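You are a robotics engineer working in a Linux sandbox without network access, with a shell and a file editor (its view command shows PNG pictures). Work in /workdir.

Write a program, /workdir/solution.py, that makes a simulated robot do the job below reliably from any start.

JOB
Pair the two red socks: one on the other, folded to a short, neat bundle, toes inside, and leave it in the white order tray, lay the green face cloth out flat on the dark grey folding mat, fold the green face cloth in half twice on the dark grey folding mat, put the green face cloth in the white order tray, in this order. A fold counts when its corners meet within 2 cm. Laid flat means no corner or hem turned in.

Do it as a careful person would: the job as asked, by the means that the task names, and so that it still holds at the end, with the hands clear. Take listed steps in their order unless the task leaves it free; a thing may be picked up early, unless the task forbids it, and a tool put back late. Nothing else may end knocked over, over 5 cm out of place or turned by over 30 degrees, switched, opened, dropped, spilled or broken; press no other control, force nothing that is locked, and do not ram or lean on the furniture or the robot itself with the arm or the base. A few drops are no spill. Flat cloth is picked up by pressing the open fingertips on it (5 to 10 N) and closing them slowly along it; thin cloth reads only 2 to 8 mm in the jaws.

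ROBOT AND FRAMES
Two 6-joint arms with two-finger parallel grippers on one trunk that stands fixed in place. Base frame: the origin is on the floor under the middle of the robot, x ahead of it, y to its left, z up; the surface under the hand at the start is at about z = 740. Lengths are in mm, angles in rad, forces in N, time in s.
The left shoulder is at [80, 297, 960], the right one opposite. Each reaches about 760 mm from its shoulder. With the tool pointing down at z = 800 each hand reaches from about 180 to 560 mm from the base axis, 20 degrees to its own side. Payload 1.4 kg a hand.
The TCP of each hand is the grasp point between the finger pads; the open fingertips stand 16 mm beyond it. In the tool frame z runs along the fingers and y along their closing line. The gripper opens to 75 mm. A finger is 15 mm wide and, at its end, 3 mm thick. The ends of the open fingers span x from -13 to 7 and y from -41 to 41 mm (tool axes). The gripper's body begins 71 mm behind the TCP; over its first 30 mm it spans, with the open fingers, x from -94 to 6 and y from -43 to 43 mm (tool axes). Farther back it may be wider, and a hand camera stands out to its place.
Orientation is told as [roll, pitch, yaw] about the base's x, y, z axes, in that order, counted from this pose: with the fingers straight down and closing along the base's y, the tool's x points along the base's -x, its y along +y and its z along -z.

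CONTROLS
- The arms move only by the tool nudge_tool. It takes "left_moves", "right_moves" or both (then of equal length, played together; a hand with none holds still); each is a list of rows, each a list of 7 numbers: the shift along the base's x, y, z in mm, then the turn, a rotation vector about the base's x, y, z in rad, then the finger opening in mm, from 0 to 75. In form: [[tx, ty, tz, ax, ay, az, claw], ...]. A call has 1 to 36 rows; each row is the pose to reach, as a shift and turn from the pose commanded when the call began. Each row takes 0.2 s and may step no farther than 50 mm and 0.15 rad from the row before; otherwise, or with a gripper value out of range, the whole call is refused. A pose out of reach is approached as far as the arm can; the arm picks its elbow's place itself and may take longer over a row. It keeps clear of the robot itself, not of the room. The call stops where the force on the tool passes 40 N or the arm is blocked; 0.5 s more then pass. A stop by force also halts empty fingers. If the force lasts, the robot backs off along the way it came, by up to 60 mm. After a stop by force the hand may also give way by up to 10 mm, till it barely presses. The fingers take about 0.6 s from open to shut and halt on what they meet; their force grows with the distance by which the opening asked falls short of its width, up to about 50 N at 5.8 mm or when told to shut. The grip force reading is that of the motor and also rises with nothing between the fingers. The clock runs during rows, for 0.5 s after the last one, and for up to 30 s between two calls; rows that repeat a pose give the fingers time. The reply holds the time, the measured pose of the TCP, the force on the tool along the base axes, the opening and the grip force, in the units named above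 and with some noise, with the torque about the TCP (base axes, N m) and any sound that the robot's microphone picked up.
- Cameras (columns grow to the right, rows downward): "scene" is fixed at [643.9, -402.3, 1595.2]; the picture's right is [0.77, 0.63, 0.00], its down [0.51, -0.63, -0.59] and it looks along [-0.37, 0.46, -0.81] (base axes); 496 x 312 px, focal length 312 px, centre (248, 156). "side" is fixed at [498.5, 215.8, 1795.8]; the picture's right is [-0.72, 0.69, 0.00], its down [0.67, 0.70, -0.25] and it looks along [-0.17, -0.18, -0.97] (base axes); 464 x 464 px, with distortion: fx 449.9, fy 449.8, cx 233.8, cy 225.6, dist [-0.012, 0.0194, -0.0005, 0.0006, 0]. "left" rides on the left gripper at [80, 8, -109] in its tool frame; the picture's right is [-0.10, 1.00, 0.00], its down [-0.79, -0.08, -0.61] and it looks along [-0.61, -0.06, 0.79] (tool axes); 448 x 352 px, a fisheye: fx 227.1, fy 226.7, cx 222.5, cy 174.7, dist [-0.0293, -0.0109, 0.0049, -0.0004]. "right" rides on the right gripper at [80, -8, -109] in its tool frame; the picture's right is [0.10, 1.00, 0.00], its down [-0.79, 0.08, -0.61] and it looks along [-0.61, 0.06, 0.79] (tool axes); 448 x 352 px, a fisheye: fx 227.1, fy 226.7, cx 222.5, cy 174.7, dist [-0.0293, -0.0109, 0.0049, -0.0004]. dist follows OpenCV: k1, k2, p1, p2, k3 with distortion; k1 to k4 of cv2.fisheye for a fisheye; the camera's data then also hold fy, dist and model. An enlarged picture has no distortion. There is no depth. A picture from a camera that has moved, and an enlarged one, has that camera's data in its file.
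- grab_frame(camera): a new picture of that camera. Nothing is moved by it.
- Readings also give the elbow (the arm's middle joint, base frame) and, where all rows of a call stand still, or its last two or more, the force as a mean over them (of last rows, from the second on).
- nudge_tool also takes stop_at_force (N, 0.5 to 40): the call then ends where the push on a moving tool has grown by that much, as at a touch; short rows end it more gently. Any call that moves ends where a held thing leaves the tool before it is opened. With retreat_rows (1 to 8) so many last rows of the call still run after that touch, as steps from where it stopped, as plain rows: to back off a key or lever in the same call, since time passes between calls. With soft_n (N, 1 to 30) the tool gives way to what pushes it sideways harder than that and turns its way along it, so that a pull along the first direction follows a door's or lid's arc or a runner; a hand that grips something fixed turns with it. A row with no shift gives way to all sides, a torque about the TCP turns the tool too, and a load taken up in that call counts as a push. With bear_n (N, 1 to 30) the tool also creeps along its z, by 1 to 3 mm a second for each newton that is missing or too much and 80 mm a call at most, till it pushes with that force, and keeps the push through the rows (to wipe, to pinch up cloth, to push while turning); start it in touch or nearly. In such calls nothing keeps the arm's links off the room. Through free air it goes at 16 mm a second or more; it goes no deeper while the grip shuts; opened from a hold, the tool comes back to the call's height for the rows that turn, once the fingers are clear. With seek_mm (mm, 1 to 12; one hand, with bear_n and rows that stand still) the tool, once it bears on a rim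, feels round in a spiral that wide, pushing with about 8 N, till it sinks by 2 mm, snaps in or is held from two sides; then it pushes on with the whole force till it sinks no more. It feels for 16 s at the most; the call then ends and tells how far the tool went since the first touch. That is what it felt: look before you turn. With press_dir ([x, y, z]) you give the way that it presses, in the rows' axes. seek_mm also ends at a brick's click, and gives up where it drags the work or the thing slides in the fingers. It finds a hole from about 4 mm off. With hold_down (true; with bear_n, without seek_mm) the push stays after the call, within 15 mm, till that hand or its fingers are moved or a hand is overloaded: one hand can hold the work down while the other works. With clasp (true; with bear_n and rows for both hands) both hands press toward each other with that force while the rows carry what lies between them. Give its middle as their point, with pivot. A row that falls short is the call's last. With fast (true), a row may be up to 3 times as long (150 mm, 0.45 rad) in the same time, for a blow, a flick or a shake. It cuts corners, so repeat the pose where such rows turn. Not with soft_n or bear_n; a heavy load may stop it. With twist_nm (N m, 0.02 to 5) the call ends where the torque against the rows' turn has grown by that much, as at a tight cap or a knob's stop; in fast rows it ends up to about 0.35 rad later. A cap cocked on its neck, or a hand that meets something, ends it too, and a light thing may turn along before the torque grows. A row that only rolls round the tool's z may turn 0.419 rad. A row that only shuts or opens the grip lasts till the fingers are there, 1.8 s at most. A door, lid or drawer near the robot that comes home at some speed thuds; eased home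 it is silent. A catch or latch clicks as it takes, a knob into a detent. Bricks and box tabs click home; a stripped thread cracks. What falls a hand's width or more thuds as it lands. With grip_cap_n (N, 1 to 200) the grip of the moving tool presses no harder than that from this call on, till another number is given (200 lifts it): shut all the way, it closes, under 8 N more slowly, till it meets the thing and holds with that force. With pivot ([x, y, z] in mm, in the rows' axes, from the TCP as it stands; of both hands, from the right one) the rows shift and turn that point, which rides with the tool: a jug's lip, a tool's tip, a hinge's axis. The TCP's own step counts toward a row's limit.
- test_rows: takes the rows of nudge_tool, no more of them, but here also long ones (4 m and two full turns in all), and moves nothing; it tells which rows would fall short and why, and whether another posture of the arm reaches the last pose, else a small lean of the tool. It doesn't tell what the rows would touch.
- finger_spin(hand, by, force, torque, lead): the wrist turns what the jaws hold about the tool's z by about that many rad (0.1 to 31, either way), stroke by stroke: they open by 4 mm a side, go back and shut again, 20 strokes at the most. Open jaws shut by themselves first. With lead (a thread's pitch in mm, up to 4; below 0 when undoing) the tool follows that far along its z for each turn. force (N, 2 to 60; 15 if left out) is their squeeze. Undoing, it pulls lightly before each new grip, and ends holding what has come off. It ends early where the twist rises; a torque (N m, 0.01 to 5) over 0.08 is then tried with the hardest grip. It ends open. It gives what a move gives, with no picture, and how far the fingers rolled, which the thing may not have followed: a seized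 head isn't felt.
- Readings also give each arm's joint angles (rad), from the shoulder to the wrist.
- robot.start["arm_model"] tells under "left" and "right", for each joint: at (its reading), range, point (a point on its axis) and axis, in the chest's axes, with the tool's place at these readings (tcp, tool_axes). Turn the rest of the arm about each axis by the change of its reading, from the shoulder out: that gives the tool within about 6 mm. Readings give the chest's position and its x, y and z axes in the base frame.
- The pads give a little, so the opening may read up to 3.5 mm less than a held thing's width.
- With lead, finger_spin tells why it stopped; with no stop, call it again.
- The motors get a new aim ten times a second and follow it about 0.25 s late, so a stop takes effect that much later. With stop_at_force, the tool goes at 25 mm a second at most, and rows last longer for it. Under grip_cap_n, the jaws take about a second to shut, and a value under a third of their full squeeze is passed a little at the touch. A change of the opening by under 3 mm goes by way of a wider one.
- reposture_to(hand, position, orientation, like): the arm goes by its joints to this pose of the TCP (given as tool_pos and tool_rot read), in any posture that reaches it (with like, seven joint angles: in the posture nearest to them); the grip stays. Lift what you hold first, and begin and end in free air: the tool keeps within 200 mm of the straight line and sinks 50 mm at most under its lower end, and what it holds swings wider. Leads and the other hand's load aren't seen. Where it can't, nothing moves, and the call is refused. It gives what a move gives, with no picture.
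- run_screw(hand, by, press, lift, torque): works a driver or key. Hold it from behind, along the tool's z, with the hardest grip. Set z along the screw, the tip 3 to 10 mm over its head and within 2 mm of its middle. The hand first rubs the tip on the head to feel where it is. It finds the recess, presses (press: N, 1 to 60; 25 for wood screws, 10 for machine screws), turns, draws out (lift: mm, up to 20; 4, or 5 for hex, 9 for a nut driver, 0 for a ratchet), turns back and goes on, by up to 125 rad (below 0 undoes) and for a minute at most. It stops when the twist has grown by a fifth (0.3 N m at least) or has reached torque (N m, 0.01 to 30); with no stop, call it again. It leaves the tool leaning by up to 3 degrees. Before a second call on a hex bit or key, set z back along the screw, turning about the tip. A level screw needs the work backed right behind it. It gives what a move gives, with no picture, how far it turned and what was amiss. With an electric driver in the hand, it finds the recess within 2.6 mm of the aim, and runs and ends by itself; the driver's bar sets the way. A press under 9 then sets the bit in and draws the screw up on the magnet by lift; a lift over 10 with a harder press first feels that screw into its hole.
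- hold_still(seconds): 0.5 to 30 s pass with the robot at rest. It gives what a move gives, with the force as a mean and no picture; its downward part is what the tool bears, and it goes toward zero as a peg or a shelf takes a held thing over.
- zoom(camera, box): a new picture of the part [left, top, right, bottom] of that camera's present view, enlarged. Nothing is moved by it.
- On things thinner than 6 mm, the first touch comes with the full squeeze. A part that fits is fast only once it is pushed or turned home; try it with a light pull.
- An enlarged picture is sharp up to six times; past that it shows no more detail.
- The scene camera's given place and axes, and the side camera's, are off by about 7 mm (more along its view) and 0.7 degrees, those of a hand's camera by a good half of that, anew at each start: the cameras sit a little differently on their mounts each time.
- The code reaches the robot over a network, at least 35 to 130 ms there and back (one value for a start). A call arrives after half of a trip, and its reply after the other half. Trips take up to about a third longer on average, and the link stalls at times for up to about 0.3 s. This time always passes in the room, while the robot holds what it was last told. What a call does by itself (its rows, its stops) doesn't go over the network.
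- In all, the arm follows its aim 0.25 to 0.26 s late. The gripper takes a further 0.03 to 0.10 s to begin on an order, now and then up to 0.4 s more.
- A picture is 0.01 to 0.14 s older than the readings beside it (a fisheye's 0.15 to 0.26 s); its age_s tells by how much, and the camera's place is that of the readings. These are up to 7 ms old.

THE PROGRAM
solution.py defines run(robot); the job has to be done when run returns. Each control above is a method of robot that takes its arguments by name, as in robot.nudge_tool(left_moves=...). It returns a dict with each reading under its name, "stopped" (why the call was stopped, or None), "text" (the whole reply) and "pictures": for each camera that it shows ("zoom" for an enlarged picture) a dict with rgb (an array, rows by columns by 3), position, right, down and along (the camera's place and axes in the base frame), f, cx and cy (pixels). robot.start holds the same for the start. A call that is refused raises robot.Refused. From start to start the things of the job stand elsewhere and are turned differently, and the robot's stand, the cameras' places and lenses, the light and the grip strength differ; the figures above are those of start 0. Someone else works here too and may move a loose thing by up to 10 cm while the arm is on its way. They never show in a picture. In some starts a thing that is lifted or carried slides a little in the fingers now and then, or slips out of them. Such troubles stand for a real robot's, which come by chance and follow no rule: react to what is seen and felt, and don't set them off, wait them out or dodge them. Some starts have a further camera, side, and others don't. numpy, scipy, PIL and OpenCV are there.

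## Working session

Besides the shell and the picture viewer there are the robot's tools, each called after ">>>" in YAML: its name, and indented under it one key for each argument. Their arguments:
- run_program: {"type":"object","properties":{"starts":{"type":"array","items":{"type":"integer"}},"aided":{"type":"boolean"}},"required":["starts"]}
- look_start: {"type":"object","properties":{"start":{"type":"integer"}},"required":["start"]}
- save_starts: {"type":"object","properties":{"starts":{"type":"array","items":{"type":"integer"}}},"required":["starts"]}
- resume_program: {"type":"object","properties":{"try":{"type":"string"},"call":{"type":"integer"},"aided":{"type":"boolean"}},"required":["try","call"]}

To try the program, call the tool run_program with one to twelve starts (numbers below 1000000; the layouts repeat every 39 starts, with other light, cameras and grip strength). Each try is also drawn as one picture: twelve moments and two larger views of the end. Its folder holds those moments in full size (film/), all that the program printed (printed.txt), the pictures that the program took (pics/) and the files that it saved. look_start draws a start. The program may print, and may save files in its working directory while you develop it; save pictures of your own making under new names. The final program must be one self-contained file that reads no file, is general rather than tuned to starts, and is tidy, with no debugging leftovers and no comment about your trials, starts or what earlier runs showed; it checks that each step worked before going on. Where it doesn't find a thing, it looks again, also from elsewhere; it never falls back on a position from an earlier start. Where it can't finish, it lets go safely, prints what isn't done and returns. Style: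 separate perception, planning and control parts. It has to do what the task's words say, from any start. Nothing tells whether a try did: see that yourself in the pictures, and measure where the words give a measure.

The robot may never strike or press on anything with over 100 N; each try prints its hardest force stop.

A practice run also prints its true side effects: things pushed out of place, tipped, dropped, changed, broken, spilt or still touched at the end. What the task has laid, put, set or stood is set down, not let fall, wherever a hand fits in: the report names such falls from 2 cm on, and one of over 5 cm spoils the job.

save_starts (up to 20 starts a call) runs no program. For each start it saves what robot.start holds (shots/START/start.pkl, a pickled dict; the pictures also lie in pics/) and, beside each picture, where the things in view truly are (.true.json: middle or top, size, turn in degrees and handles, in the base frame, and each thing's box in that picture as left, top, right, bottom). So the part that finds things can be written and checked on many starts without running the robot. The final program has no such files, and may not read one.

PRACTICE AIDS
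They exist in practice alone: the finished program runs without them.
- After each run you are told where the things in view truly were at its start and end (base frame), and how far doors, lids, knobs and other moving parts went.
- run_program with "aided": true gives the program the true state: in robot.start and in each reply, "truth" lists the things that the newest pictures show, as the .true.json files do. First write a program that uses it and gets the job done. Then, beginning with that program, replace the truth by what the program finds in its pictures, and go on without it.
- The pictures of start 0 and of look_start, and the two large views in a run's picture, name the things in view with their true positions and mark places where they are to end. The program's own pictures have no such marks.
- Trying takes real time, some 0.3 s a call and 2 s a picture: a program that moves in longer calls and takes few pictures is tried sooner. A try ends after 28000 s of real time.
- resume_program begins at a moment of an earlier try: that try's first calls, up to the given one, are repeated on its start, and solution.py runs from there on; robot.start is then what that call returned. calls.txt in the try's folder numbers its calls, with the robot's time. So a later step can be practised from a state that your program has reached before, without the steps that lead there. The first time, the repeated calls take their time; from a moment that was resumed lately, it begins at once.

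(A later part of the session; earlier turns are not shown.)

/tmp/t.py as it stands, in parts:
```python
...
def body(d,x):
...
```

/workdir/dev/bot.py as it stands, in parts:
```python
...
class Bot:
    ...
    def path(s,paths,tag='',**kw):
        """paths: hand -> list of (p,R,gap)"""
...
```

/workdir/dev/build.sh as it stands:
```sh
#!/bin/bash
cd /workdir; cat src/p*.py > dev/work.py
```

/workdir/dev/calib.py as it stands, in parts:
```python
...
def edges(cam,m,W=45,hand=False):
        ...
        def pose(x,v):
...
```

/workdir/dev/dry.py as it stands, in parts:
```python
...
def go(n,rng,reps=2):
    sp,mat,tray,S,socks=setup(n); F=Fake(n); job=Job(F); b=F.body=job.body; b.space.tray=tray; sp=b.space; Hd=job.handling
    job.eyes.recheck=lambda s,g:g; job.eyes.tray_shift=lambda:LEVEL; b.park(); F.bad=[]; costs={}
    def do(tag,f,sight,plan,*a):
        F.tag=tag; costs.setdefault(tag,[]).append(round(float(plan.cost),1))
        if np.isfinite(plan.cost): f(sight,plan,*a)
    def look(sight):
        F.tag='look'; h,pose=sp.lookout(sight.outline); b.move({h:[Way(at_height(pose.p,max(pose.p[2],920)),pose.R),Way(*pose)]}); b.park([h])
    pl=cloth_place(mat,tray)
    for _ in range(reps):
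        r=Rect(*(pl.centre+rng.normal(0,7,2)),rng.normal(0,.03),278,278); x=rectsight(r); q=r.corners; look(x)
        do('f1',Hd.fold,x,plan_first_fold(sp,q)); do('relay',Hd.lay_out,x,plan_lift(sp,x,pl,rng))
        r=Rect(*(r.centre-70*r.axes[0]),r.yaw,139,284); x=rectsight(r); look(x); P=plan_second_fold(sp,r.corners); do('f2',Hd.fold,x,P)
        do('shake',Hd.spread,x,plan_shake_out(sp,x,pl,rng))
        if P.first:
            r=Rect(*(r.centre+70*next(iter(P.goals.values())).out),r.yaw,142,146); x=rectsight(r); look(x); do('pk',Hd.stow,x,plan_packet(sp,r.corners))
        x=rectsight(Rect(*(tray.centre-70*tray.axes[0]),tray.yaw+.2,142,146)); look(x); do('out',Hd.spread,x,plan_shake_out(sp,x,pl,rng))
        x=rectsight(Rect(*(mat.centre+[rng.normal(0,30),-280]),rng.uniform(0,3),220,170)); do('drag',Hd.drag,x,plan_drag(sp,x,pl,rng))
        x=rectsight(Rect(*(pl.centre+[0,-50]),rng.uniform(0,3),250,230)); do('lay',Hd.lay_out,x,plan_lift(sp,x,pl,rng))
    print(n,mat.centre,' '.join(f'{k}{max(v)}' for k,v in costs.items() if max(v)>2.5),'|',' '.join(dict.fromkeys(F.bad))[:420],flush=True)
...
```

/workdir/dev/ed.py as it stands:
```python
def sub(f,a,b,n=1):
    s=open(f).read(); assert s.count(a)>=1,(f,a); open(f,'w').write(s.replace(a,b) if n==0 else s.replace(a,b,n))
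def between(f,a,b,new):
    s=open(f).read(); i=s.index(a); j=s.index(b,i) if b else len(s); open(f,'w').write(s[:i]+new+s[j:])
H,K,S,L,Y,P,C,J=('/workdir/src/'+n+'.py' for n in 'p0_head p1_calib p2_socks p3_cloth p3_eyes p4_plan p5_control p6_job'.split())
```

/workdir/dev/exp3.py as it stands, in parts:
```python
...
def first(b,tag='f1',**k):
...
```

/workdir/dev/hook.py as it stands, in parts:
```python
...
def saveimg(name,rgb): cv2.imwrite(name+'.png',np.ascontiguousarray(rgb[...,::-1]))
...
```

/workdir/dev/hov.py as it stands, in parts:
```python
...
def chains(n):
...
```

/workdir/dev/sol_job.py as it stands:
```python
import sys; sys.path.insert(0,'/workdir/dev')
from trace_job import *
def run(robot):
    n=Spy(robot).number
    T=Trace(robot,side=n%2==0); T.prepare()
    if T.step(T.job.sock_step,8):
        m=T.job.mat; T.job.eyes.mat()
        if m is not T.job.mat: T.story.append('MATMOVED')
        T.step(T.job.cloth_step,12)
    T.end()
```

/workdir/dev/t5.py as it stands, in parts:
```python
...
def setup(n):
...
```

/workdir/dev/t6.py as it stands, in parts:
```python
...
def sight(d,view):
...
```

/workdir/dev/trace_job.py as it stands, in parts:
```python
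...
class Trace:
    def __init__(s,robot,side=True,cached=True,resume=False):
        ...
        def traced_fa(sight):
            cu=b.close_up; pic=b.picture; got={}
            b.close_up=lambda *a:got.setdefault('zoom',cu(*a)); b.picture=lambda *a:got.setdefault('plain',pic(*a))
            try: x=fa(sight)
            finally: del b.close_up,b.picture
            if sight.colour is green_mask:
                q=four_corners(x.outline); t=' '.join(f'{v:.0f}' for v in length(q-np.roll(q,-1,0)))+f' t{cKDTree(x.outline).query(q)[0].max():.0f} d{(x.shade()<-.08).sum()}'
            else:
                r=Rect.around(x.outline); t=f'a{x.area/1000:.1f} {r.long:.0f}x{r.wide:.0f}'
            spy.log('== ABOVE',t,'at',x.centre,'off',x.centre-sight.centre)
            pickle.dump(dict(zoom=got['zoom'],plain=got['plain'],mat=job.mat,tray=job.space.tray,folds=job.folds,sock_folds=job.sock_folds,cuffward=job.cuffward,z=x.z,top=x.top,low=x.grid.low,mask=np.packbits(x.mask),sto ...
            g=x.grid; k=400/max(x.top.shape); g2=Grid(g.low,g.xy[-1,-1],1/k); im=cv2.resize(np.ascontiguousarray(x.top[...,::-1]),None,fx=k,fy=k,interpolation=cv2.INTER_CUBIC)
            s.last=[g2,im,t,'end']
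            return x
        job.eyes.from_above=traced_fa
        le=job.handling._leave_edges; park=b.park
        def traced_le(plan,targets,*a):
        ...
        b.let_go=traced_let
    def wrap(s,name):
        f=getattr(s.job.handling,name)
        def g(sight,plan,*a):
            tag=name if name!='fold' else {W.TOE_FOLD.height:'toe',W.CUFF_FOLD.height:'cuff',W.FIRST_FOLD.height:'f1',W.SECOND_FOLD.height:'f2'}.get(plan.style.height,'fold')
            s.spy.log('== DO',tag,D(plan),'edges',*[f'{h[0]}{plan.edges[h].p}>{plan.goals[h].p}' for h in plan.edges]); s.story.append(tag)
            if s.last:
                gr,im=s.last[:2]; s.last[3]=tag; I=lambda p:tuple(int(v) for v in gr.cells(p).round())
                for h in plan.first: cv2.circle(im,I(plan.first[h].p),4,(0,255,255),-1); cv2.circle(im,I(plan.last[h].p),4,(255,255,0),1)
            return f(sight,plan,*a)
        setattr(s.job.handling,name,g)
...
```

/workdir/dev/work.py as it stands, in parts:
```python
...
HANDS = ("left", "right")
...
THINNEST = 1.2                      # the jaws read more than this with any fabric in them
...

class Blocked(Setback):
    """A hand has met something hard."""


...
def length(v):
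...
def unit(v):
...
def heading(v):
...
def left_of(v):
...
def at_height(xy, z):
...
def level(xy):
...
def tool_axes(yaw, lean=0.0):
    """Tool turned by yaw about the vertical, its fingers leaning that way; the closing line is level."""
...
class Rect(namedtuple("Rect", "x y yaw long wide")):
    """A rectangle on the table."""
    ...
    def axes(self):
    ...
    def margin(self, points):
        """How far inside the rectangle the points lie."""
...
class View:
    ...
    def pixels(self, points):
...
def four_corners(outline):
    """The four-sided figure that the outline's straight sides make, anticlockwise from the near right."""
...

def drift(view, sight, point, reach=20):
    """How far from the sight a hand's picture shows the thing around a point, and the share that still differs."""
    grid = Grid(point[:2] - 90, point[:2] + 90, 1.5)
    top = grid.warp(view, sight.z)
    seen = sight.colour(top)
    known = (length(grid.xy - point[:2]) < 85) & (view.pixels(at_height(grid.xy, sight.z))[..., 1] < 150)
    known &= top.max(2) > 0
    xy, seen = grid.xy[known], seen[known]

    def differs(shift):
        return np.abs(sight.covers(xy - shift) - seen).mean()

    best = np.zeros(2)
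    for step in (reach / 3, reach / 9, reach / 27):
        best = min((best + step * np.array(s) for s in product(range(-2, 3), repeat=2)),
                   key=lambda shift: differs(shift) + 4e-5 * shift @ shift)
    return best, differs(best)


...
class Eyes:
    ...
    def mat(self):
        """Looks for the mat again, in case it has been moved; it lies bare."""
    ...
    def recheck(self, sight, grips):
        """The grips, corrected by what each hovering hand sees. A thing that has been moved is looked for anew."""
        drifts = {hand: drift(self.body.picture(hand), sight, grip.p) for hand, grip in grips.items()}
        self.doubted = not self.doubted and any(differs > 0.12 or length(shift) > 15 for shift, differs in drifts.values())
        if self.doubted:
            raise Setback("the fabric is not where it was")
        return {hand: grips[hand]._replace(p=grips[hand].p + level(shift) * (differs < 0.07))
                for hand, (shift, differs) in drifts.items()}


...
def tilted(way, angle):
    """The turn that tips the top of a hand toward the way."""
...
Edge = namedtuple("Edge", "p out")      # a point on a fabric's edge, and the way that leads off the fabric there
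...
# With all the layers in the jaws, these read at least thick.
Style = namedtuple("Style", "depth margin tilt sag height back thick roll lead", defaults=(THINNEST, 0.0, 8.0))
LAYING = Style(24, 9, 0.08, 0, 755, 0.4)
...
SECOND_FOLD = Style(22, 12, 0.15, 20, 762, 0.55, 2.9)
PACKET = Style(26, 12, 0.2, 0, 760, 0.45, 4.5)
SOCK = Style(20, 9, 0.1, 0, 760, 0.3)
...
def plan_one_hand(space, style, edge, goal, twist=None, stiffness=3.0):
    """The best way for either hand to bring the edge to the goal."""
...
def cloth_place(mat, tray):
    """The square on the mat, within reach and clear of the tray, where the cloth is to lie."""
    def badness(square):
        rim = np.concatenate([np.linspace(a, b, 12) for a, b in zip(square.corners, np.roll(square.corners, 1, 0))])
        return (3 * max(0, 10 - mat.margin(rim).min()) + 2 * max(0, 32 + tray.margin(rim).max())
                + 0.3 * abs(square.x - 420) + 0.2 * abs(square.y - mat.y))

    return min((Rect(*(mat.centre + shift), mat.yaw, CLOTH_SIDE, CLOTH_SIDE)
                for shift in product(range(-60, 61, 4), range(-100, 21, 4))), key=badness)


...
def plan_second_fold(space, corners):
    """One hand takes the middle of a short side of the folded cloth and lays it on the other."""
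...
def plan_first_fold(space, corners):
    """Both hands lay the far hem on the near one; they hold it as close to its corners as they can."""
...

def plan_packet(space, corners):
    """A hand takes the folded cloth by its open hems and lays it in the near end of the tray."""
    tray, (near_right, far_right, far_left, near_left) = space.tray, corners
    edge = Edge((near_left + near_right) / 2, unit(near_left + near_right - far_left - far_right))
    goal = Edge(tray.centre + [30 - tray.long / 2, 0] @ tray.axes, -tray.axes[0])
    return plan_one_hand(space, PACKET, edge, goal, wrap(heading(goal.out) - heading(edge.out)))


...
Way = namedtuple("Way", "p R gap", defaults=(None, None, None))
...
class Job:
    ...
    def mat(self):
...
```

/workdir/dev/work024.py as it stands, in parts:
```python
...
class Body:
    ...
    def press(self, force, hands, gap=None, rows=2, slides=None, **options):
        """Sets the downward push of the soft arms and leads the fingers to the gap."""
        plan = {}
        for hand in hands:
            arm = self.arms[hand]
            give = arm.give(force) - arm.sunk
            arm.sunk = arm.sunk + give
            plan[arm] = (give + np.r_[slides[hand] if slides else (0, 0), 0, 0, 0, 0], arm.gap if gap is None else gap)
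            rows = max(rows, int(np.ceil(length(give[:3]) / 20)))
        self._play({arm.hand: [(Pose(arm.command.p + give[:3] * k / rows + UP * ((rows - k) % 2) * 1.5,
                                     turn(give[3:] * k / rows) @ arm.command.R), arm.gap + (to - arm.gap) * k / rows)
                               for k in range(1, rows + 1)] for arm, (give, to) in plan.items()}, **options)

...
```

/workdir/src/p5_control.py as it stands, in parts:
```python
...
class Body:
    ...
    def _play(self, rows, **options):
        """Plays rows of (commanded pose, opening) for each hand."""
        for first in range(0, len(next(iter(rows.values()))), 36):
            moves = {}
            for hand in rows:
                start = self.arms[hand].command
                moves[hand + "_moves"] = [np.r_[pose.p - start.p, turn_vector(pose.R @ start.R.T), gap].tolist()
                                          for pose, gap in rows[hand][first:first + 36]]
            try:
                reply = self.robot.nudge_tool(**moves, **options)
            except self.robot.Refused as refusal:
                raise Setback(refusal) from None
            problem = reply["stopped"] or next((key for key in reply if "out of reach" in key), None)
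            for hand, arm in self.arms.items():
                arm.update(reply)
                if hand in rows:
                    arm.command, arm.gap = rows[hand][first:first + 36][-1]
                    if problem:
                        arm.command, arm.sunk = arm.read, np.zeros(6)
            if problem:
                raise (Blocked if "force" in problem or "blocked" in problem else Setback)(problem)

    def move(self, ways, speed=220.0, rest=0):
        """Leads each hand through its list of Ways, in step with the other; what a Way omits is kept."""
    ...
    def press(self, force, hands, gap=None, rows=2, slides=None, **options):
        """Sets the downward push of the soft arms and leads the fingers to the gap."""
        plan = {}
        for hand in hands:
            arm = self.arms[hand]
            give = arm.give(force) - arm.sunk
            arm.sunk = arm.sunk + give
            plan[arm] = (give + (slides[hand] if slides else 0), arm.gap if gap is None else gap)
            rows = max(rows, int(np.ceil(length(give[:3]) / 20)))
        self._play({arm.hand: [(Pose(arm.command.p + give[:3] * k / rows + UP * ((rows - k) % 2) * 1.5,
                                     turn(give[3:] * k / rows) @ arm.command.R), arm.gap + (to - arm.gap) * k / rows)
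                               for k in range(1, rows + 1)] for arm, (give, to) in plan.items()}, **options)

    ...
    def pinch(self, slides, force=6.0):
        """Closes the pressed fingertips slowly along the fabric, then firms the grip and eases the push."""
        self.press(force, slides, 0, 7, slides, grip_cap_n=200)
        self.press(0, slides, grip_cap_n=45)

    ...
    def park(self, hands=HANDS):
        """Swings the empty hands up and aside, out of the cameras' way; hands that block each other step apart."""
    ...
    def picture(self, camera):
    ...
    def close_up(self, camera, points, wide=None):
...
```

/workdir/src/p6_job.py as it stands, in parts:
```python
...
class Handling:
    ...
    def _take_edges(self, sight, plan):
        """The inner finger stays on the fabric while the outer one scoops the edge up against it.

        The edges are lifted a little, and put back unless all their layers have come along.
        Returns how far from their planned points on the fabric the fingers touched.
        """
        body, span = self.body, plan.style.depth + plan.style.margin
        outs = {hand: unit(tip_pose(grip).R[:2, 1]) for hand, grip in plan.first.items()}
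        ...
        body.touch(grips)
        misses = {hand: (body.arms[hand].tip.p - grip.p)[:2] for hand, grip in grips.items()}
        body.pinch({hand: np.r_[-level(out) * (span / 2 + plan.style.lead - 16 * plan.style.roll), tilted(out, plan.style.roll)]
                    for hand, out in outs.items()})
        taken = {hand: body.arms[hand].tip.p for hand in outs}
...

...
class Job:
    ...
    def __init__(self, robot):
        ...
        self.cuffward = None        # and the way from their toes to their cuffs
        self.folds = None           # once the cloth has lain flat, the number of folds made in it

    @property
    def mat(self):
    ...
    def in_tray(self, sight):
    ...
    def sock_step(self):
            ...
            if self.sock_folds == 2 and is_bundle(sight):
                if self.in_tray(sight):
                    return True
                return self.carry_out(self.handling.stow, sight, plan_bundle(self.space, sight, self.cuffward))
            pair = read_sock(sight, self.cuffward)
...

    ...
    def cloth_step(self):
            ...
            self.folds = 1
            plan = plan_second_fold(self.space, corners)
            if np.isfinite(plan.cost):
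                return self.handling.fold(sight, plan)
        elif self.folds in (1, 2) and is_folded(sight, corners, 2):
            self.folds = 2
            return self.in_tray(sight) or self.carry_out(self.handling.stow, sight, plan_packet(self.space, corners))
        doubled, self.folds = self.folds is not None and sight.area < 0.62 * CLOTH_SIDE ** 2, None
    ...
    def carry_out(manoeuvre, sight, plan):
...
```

View /workdir/dev/m1.png

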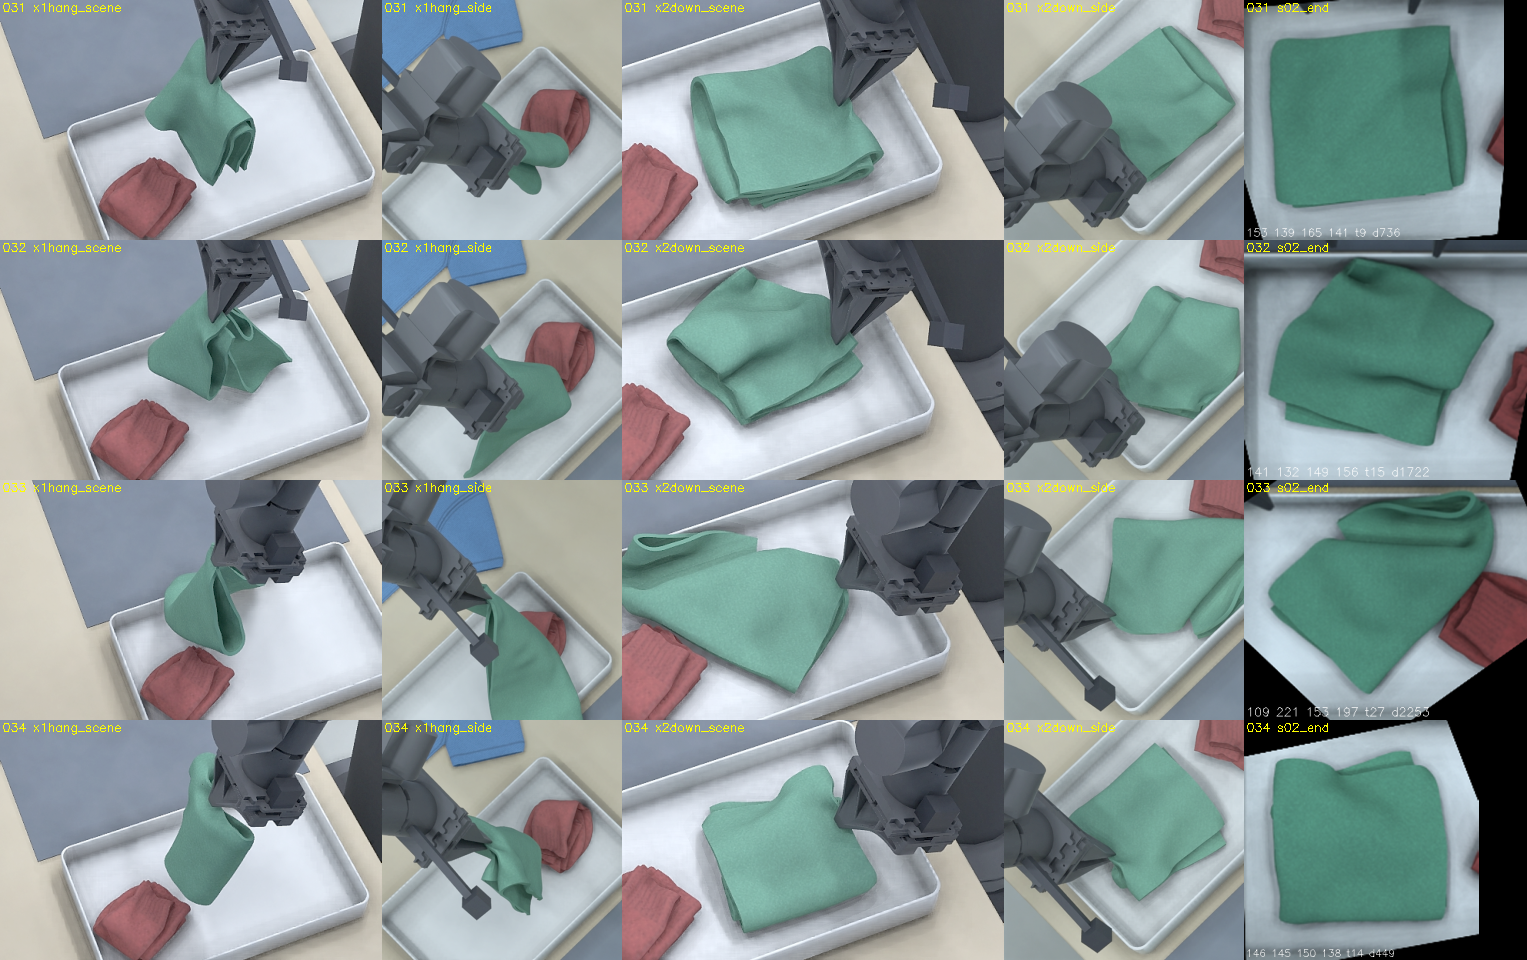

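```bash
cd /workdir; python - <<'E'
import sys; sys.path.insert(0,'dev')
from ed import *
sub(P,'''Style = namedtuple("Style", "depth margin tilt sag height back thick roll lead", defaults=(THINNEST, 0.0, 8.0))''','''Style = namedtuple("Style", "depth margin tilt sag height back thick lead", defaults=(THINNEST, 8.0))''')
sub(P,'''PACKET = Style(26, 12, 0.2, 0, 760, 0.45, 4.5)''','''PACKET = Style(30, 12, 0.25, 0, 760, 0.45, 4.2, 3)''')
sub(J,'''        body.pinch({hand: np.r_[-level(out) * (span / 2 + plan.style.lead - 16 * plan.style.roll), tilted(out, plan.style.roll)]
                    for hand, out in outs.items()})''','''        body.pinch({hand: -out * (span / 2 + plan.style.lead) for hand, out in outs.items()})''')
sub(C,'''            plan[arm] = (give + (slides[hand] if slides else 0), arm.gap if gap is None else gap)''','''            plan[arm] = (give + np.r_[slides[hand] if slides else (0, 0), 0, 0, 0, 0], arm.gap if gap is None else gap)''')
between(P,'def plan_packet',None,'''def plan_packet(space, corners, spine):
    """A hand takes the folded cloth by its last crease, the spine, and lays it in the near end of the tray."""
    tray, sides = space.tray, zip(corners, np.roll(corners, -1, 0))
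    edge = max((Edge((a + b) / 2, left_of(unit(a - b))) for a, b in sides), key=lambda edge: edge.out @ spine)
    goal = Edge(tray.centre + [30 - tray.long / 2, 0] @ tray.axes, -tray.axes[0])
    return plan_one_hand(space, PACKET, edge, goal, wrap(heading(goal.out) - heading(edge.out)), 1.0)
''')
sub(J,'''            plan = plan_second_fold(self.space, corners)
            if np.isfinite(plan.cost):
''','''            plan = plan_second_fold(self.space, corners)
            if np.isfinite(plan.cost):
                self.spine = next(iter(plan.edges.values())).out
''')
sub(J,'''            return self.in_tray(sight) or self.carry_out(self.handling.stow, sight, plan_packet(self.space, corners))''','''            if self.in_tray(sight):
                return True
            return self.carry_out(self.handling.stow, sight, plan_packet(self.space, corners, self.spine))''')
sub(J,'''the number of folds made in it
''','''the number of folds made in it
        self.spine = None           # and the side on which its second crease lies
''')
sub(H,'''class Blocked(Setback):''','''class OutOfReach(Setback):
    """An arm has fallen short of a pose."""


class Blocked(Setback):''')
sub(C,'''            if problem:
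                raise (Blocked if "force" in problem or "blocked" in problem else Setback)(problem)''','''            if problem:
                blocked = "force" in problem or "blocked" in problem
                raise (Blocked if blocked else OutOfReach if "reach" in problem else Setback)(problem)''')
sub(C,'''        self.press(force, slides, 0, 7, slides, grip_cap_n=200)
        self.press(0, slides, grip_cap_n=45)''','''        with suppress(OutOfReach):
            self.press(force, slides, 0, 7, slides, grip_cap_n=200)
        with suppress(OutOfReach):
            self.press(0, slides, grip_cap_n=45)''')
sub(Y,'length(shift) > 15','length(shift) > 22')
sub(L,'def drift(view, sight, point, reach=20)','def drift(view, sight, point, reach=27)')
sub(P,'3 * max(0, 10 - mat.margin(rim).min())','3 * max(0, 6 - mat.margin(rim).min())')
sub(P,'range(-60, 61, 4), range(-100, 21, 4)','range(-60, 61, 2), range(-100, 21, 4)')
sub('/workdir/dev/dry.py','plan_packet(sp,r.corners)','plan_packet(sp,r.corners,next(iter(P.edges.values())).out)')
E
bash dev/build.sh; (time python dev/dry.py 0,1,2,3,4,5,6,7,8,9,10,11,12,13,14,15,16,17,18,19) > /tmp/d1.txt 2>&1 & (python dev/dry.py 20,21,22,23,24,25,26,27,28,29,30,31,32,33,34,35,36,37,38 > /tmp/d2.txt 2>&1); wait; cat /tmp/d1.txt /tmp/d2.txt | cut -c1-300
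```

```text
0 [350. 130.]  | 
1 [500. -70.] f1inf | 
2 [450. -20.]  | 
3 [350.  80.]  | 
4 [400.  80.]  | 
5 [500.  30.]  | f1:l bench-3
6 [450.  80.]  | 
7 [350.  80.]  | 
8 [500. -20.]  | 
9 [500.  80.]  | drag:l slack0.02@[ 402. -186.  762.]
10 [450. -20.]  | 
11 [450. 130.]  | 
12 [500. 130.]  | f1:l bench-3
13 [450.  80.]  | 
14 [400. 130.]  | 
15 [400.  80.]  | 
16 [450. -20.]  | 
17 [500.  30.]  | 
18 [500.  30.]  | drag:l bench2 drag:l slack0.01@[ 502. -161.  761.]
19 [500.  30.]  | f1:l bench-3

real	2m37.096s
user	2m35.282s
sys	0m0.641s
20 [350. -70.]  | 
21 [350. -70.]  | 
22 [500. 130.]  | 
23 [450.  30.]  | 
24 [400. -20.]  | f1:l bench-3
25 [450. 130.]  | 
26 [450.  80.]  | 
27 [450.  80.]  | 
28 [500.  30.]  | f1:l bench-1
29 [500. -70.] f1inf | f1:l bench-6
30 [400. -20.]  | 
31 [450. 130.]  | 
32 [350.  80.]  | 
33 [400.  80.]  | 
34 [400.  80.]  | 
35 [450. -20.]  | 
36 [500. -70.]  | f1:l bench-6 f1:l bench-1
37 [500. -20.]  | 
38 [350. 130.]  | 
```

```bash
cd /workdir; cat > dev/t7.py <<'E'
import sys; sys.path.insert(0,'/workdir/dev')
from t5 import *
for n in map(int,sys.argv[1].split(',')):
    sp,mat,tray,S,socks=setup(n); pl=cloth_place(mat,tray); print(n,mat.centre,pl.centre,'tray',tray.centre)
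    for shift in(-25,-12,0,15):
        for c in sp.chains.values(): c.shift=np.array([shift,0,0.])
        t=''
        for dx in(-8,0,8,16):
            P=plan_first_fold(sp,Rect(pl.x+dx,pl.y,0,278,278).corners)
            t+=f' | {P.cost:.1f}'+(''.join(f' {h[0]}a{np.degrees(heading(P.edges[h].out)):.0f}y{np.degrees(P.first[h].yaw):.0f}l{np.degrees(P.first[h].lean):.0f}' for h in HANDS) if P.first else '')
        print('  ',shift,t)
E
python dev/t7.py 1,12,5
```

```text
1 [500. -70.] [450. -70.] tray [500. 215.]
   -25  | 1.2 la40y-45l32 ra-20y65l36 | 1.9 la40y-25l32 ra-20y60l36 | inf | inf
   -12  | 1.1 la20y-55l32 ra-20y65l28 | 1.0 la40y-45l32 ra-20y65l32 | 1.2 la40y-45l32 ra-20y60l32 | 1.5 la40y-35l32 ra-20y60l36
   0  | 0.8 la20y-60l28 ra-20y70l24 | 0.9 la20y-60l32 ra-20y65l24 | 1.0 la20y-60l32 ra-20y65l28 | 1.0 la40y-45l32 ra-20y65l32
   15  | 0.8 la20y-65l32 ra-20y65l24 | 0.9 la20y-60l32 ra-20y65l28 | 1.1 la20y-55l32 ra-20y65l28 | 1.0 la40y-45l32 ra-20y65l32
12 [500. 130.] [450. 130.] tray [500. 415.]
   -25  | 1.4 la20y-55l32 ra-40y50l40 | 1.7 la20y-50l32 ra-40y45l40 | 1.9 la40y-45l32 ra-40y40l40 | inf
   -12  | 1.1 la20y-65l28 ra-20y60l40 | 1.1 la20y-60l28 ra-40y45l36 | 1.3 la20y-60l32 ra-40y50l40 | 1.5 la20y-55l32 ra-40y45l40
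   0  | 0.8 la20y-70l24 ra-20y65l36 | 1.0 la20y-65l24 ra-20y60l36 | 1.1 la20y-65l28 ra-20y65l40 | 1.1 la20y-60l28 ra-40y45l36
   15  | 0.9 la20y-70l24 ra-20y60l36 | 1.0 la20y-70l28 ra-20y65l40 | 0.9 la20y-65l28 ra-40y50l36 | 1.2 la20y-60l28 ra-40y45l36
5 [500.  30.] [450.  30.] tray [564. 317.]
   -25  | 1.2 la20y-55l32 ra-20y60l36 | 1.2 la40y-45l32 ra-20y60l40 | 1.1 la40y-45l32 ra-40y50l36 | 1.3 la40y-40l32 ra-40y45l36
   -12  | 0.8 la20y-65l28 ra-20y65l32 | 1.0 la20y-55l28 ra-20y65l36 | 1.1 la20y-60l32 ra-20y60l36 | 1.4 la20y-55l32 ra-20y60l40
   0  | 0.5 la20y-70l24 ra-20y65l28 | 0.6 la20y-65l28 ra-20y65l32 | 0.7 la20y-65l28 ra-20y65l32 | 0.9 la20y-60l28 ra-20y65l36
   15  | 0.6 la20y-65l24 ra-20y65l28 | 0.6 la20y-65l28 ra-20y65l32 | 0.8 la20y-60l28 ra-20y65l32 | 1.0 la20y-55l28 ra-20y65l36
```

```bash
cd /workdir; python - <<'E'
import sys; sys.path.insert(0,'dev')
from ed import *
T='/workdir/dev/trace_job.py'
sub(T,'''            s.last=[g2,im,t,'end']
            return x
''','''            s.last=[g2,im,t,'end']
            if sight.colour is green_mask and job.spine is not None and x.area<0.4*278**2 and s.inspects: s.inspect(x)
            return x
''')
sub(T,'''    def wrap(s,name):''','''    inspects=True
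    def inspect(s,x):
        job,b=s.job,s.b; q=four_corners(x.outline); tray=job.space.tray.margin(x.centre)>0; way=np.array([1.,0]) if tray else -job.spine
        a,c=max(zip(q,np.roll(q,-1,0)),key=lambda e:left_of(unit(e[0]-e[1]))@way); out=left_of(unit(a-c)); mid=(a+c)/2
        box=np.array([[*(mid+u*left_of(out)+v*out),z] for u in(-88,88) for v in(-45,14) for z in(742,760)])
        if tray: v=b.close_up('scene',box)
        else:
            h='left' if out[1]>0 else 'right'
            with suppress(Setback): b.move({h:[Way(at_height(mid+120*out,900),tool_axes(heading(-out),0.2)),Way(at_height(mid+120*out,815))]},rest=3)
            v=b.close_up(h,box,b.picture(h)); b.park([h])
        u,w=np.meshgrid(np.arange(-88,88,1/3),np.arange(-45,14,1/3)); pts=at_height(mid+u[...,None]*left_of(out)+w[...,None]*out,747); uv=v.pixels(pts).astype(np.float32)
        im=cv2.remap(v.rgb,uv[...,0],uv[...,1],cv2.INTER_CUBIC); im[-6:,::30]=255; saveimg(f'i{s.k:02d}_{"tray" if tray else "mat"}',im)
    def wrap(s,name):''')
E
cp dev/sol_job.py solution.py; rm -rf dev/src_035; cp -r src dev/src_035
```

```text
(no output)
```

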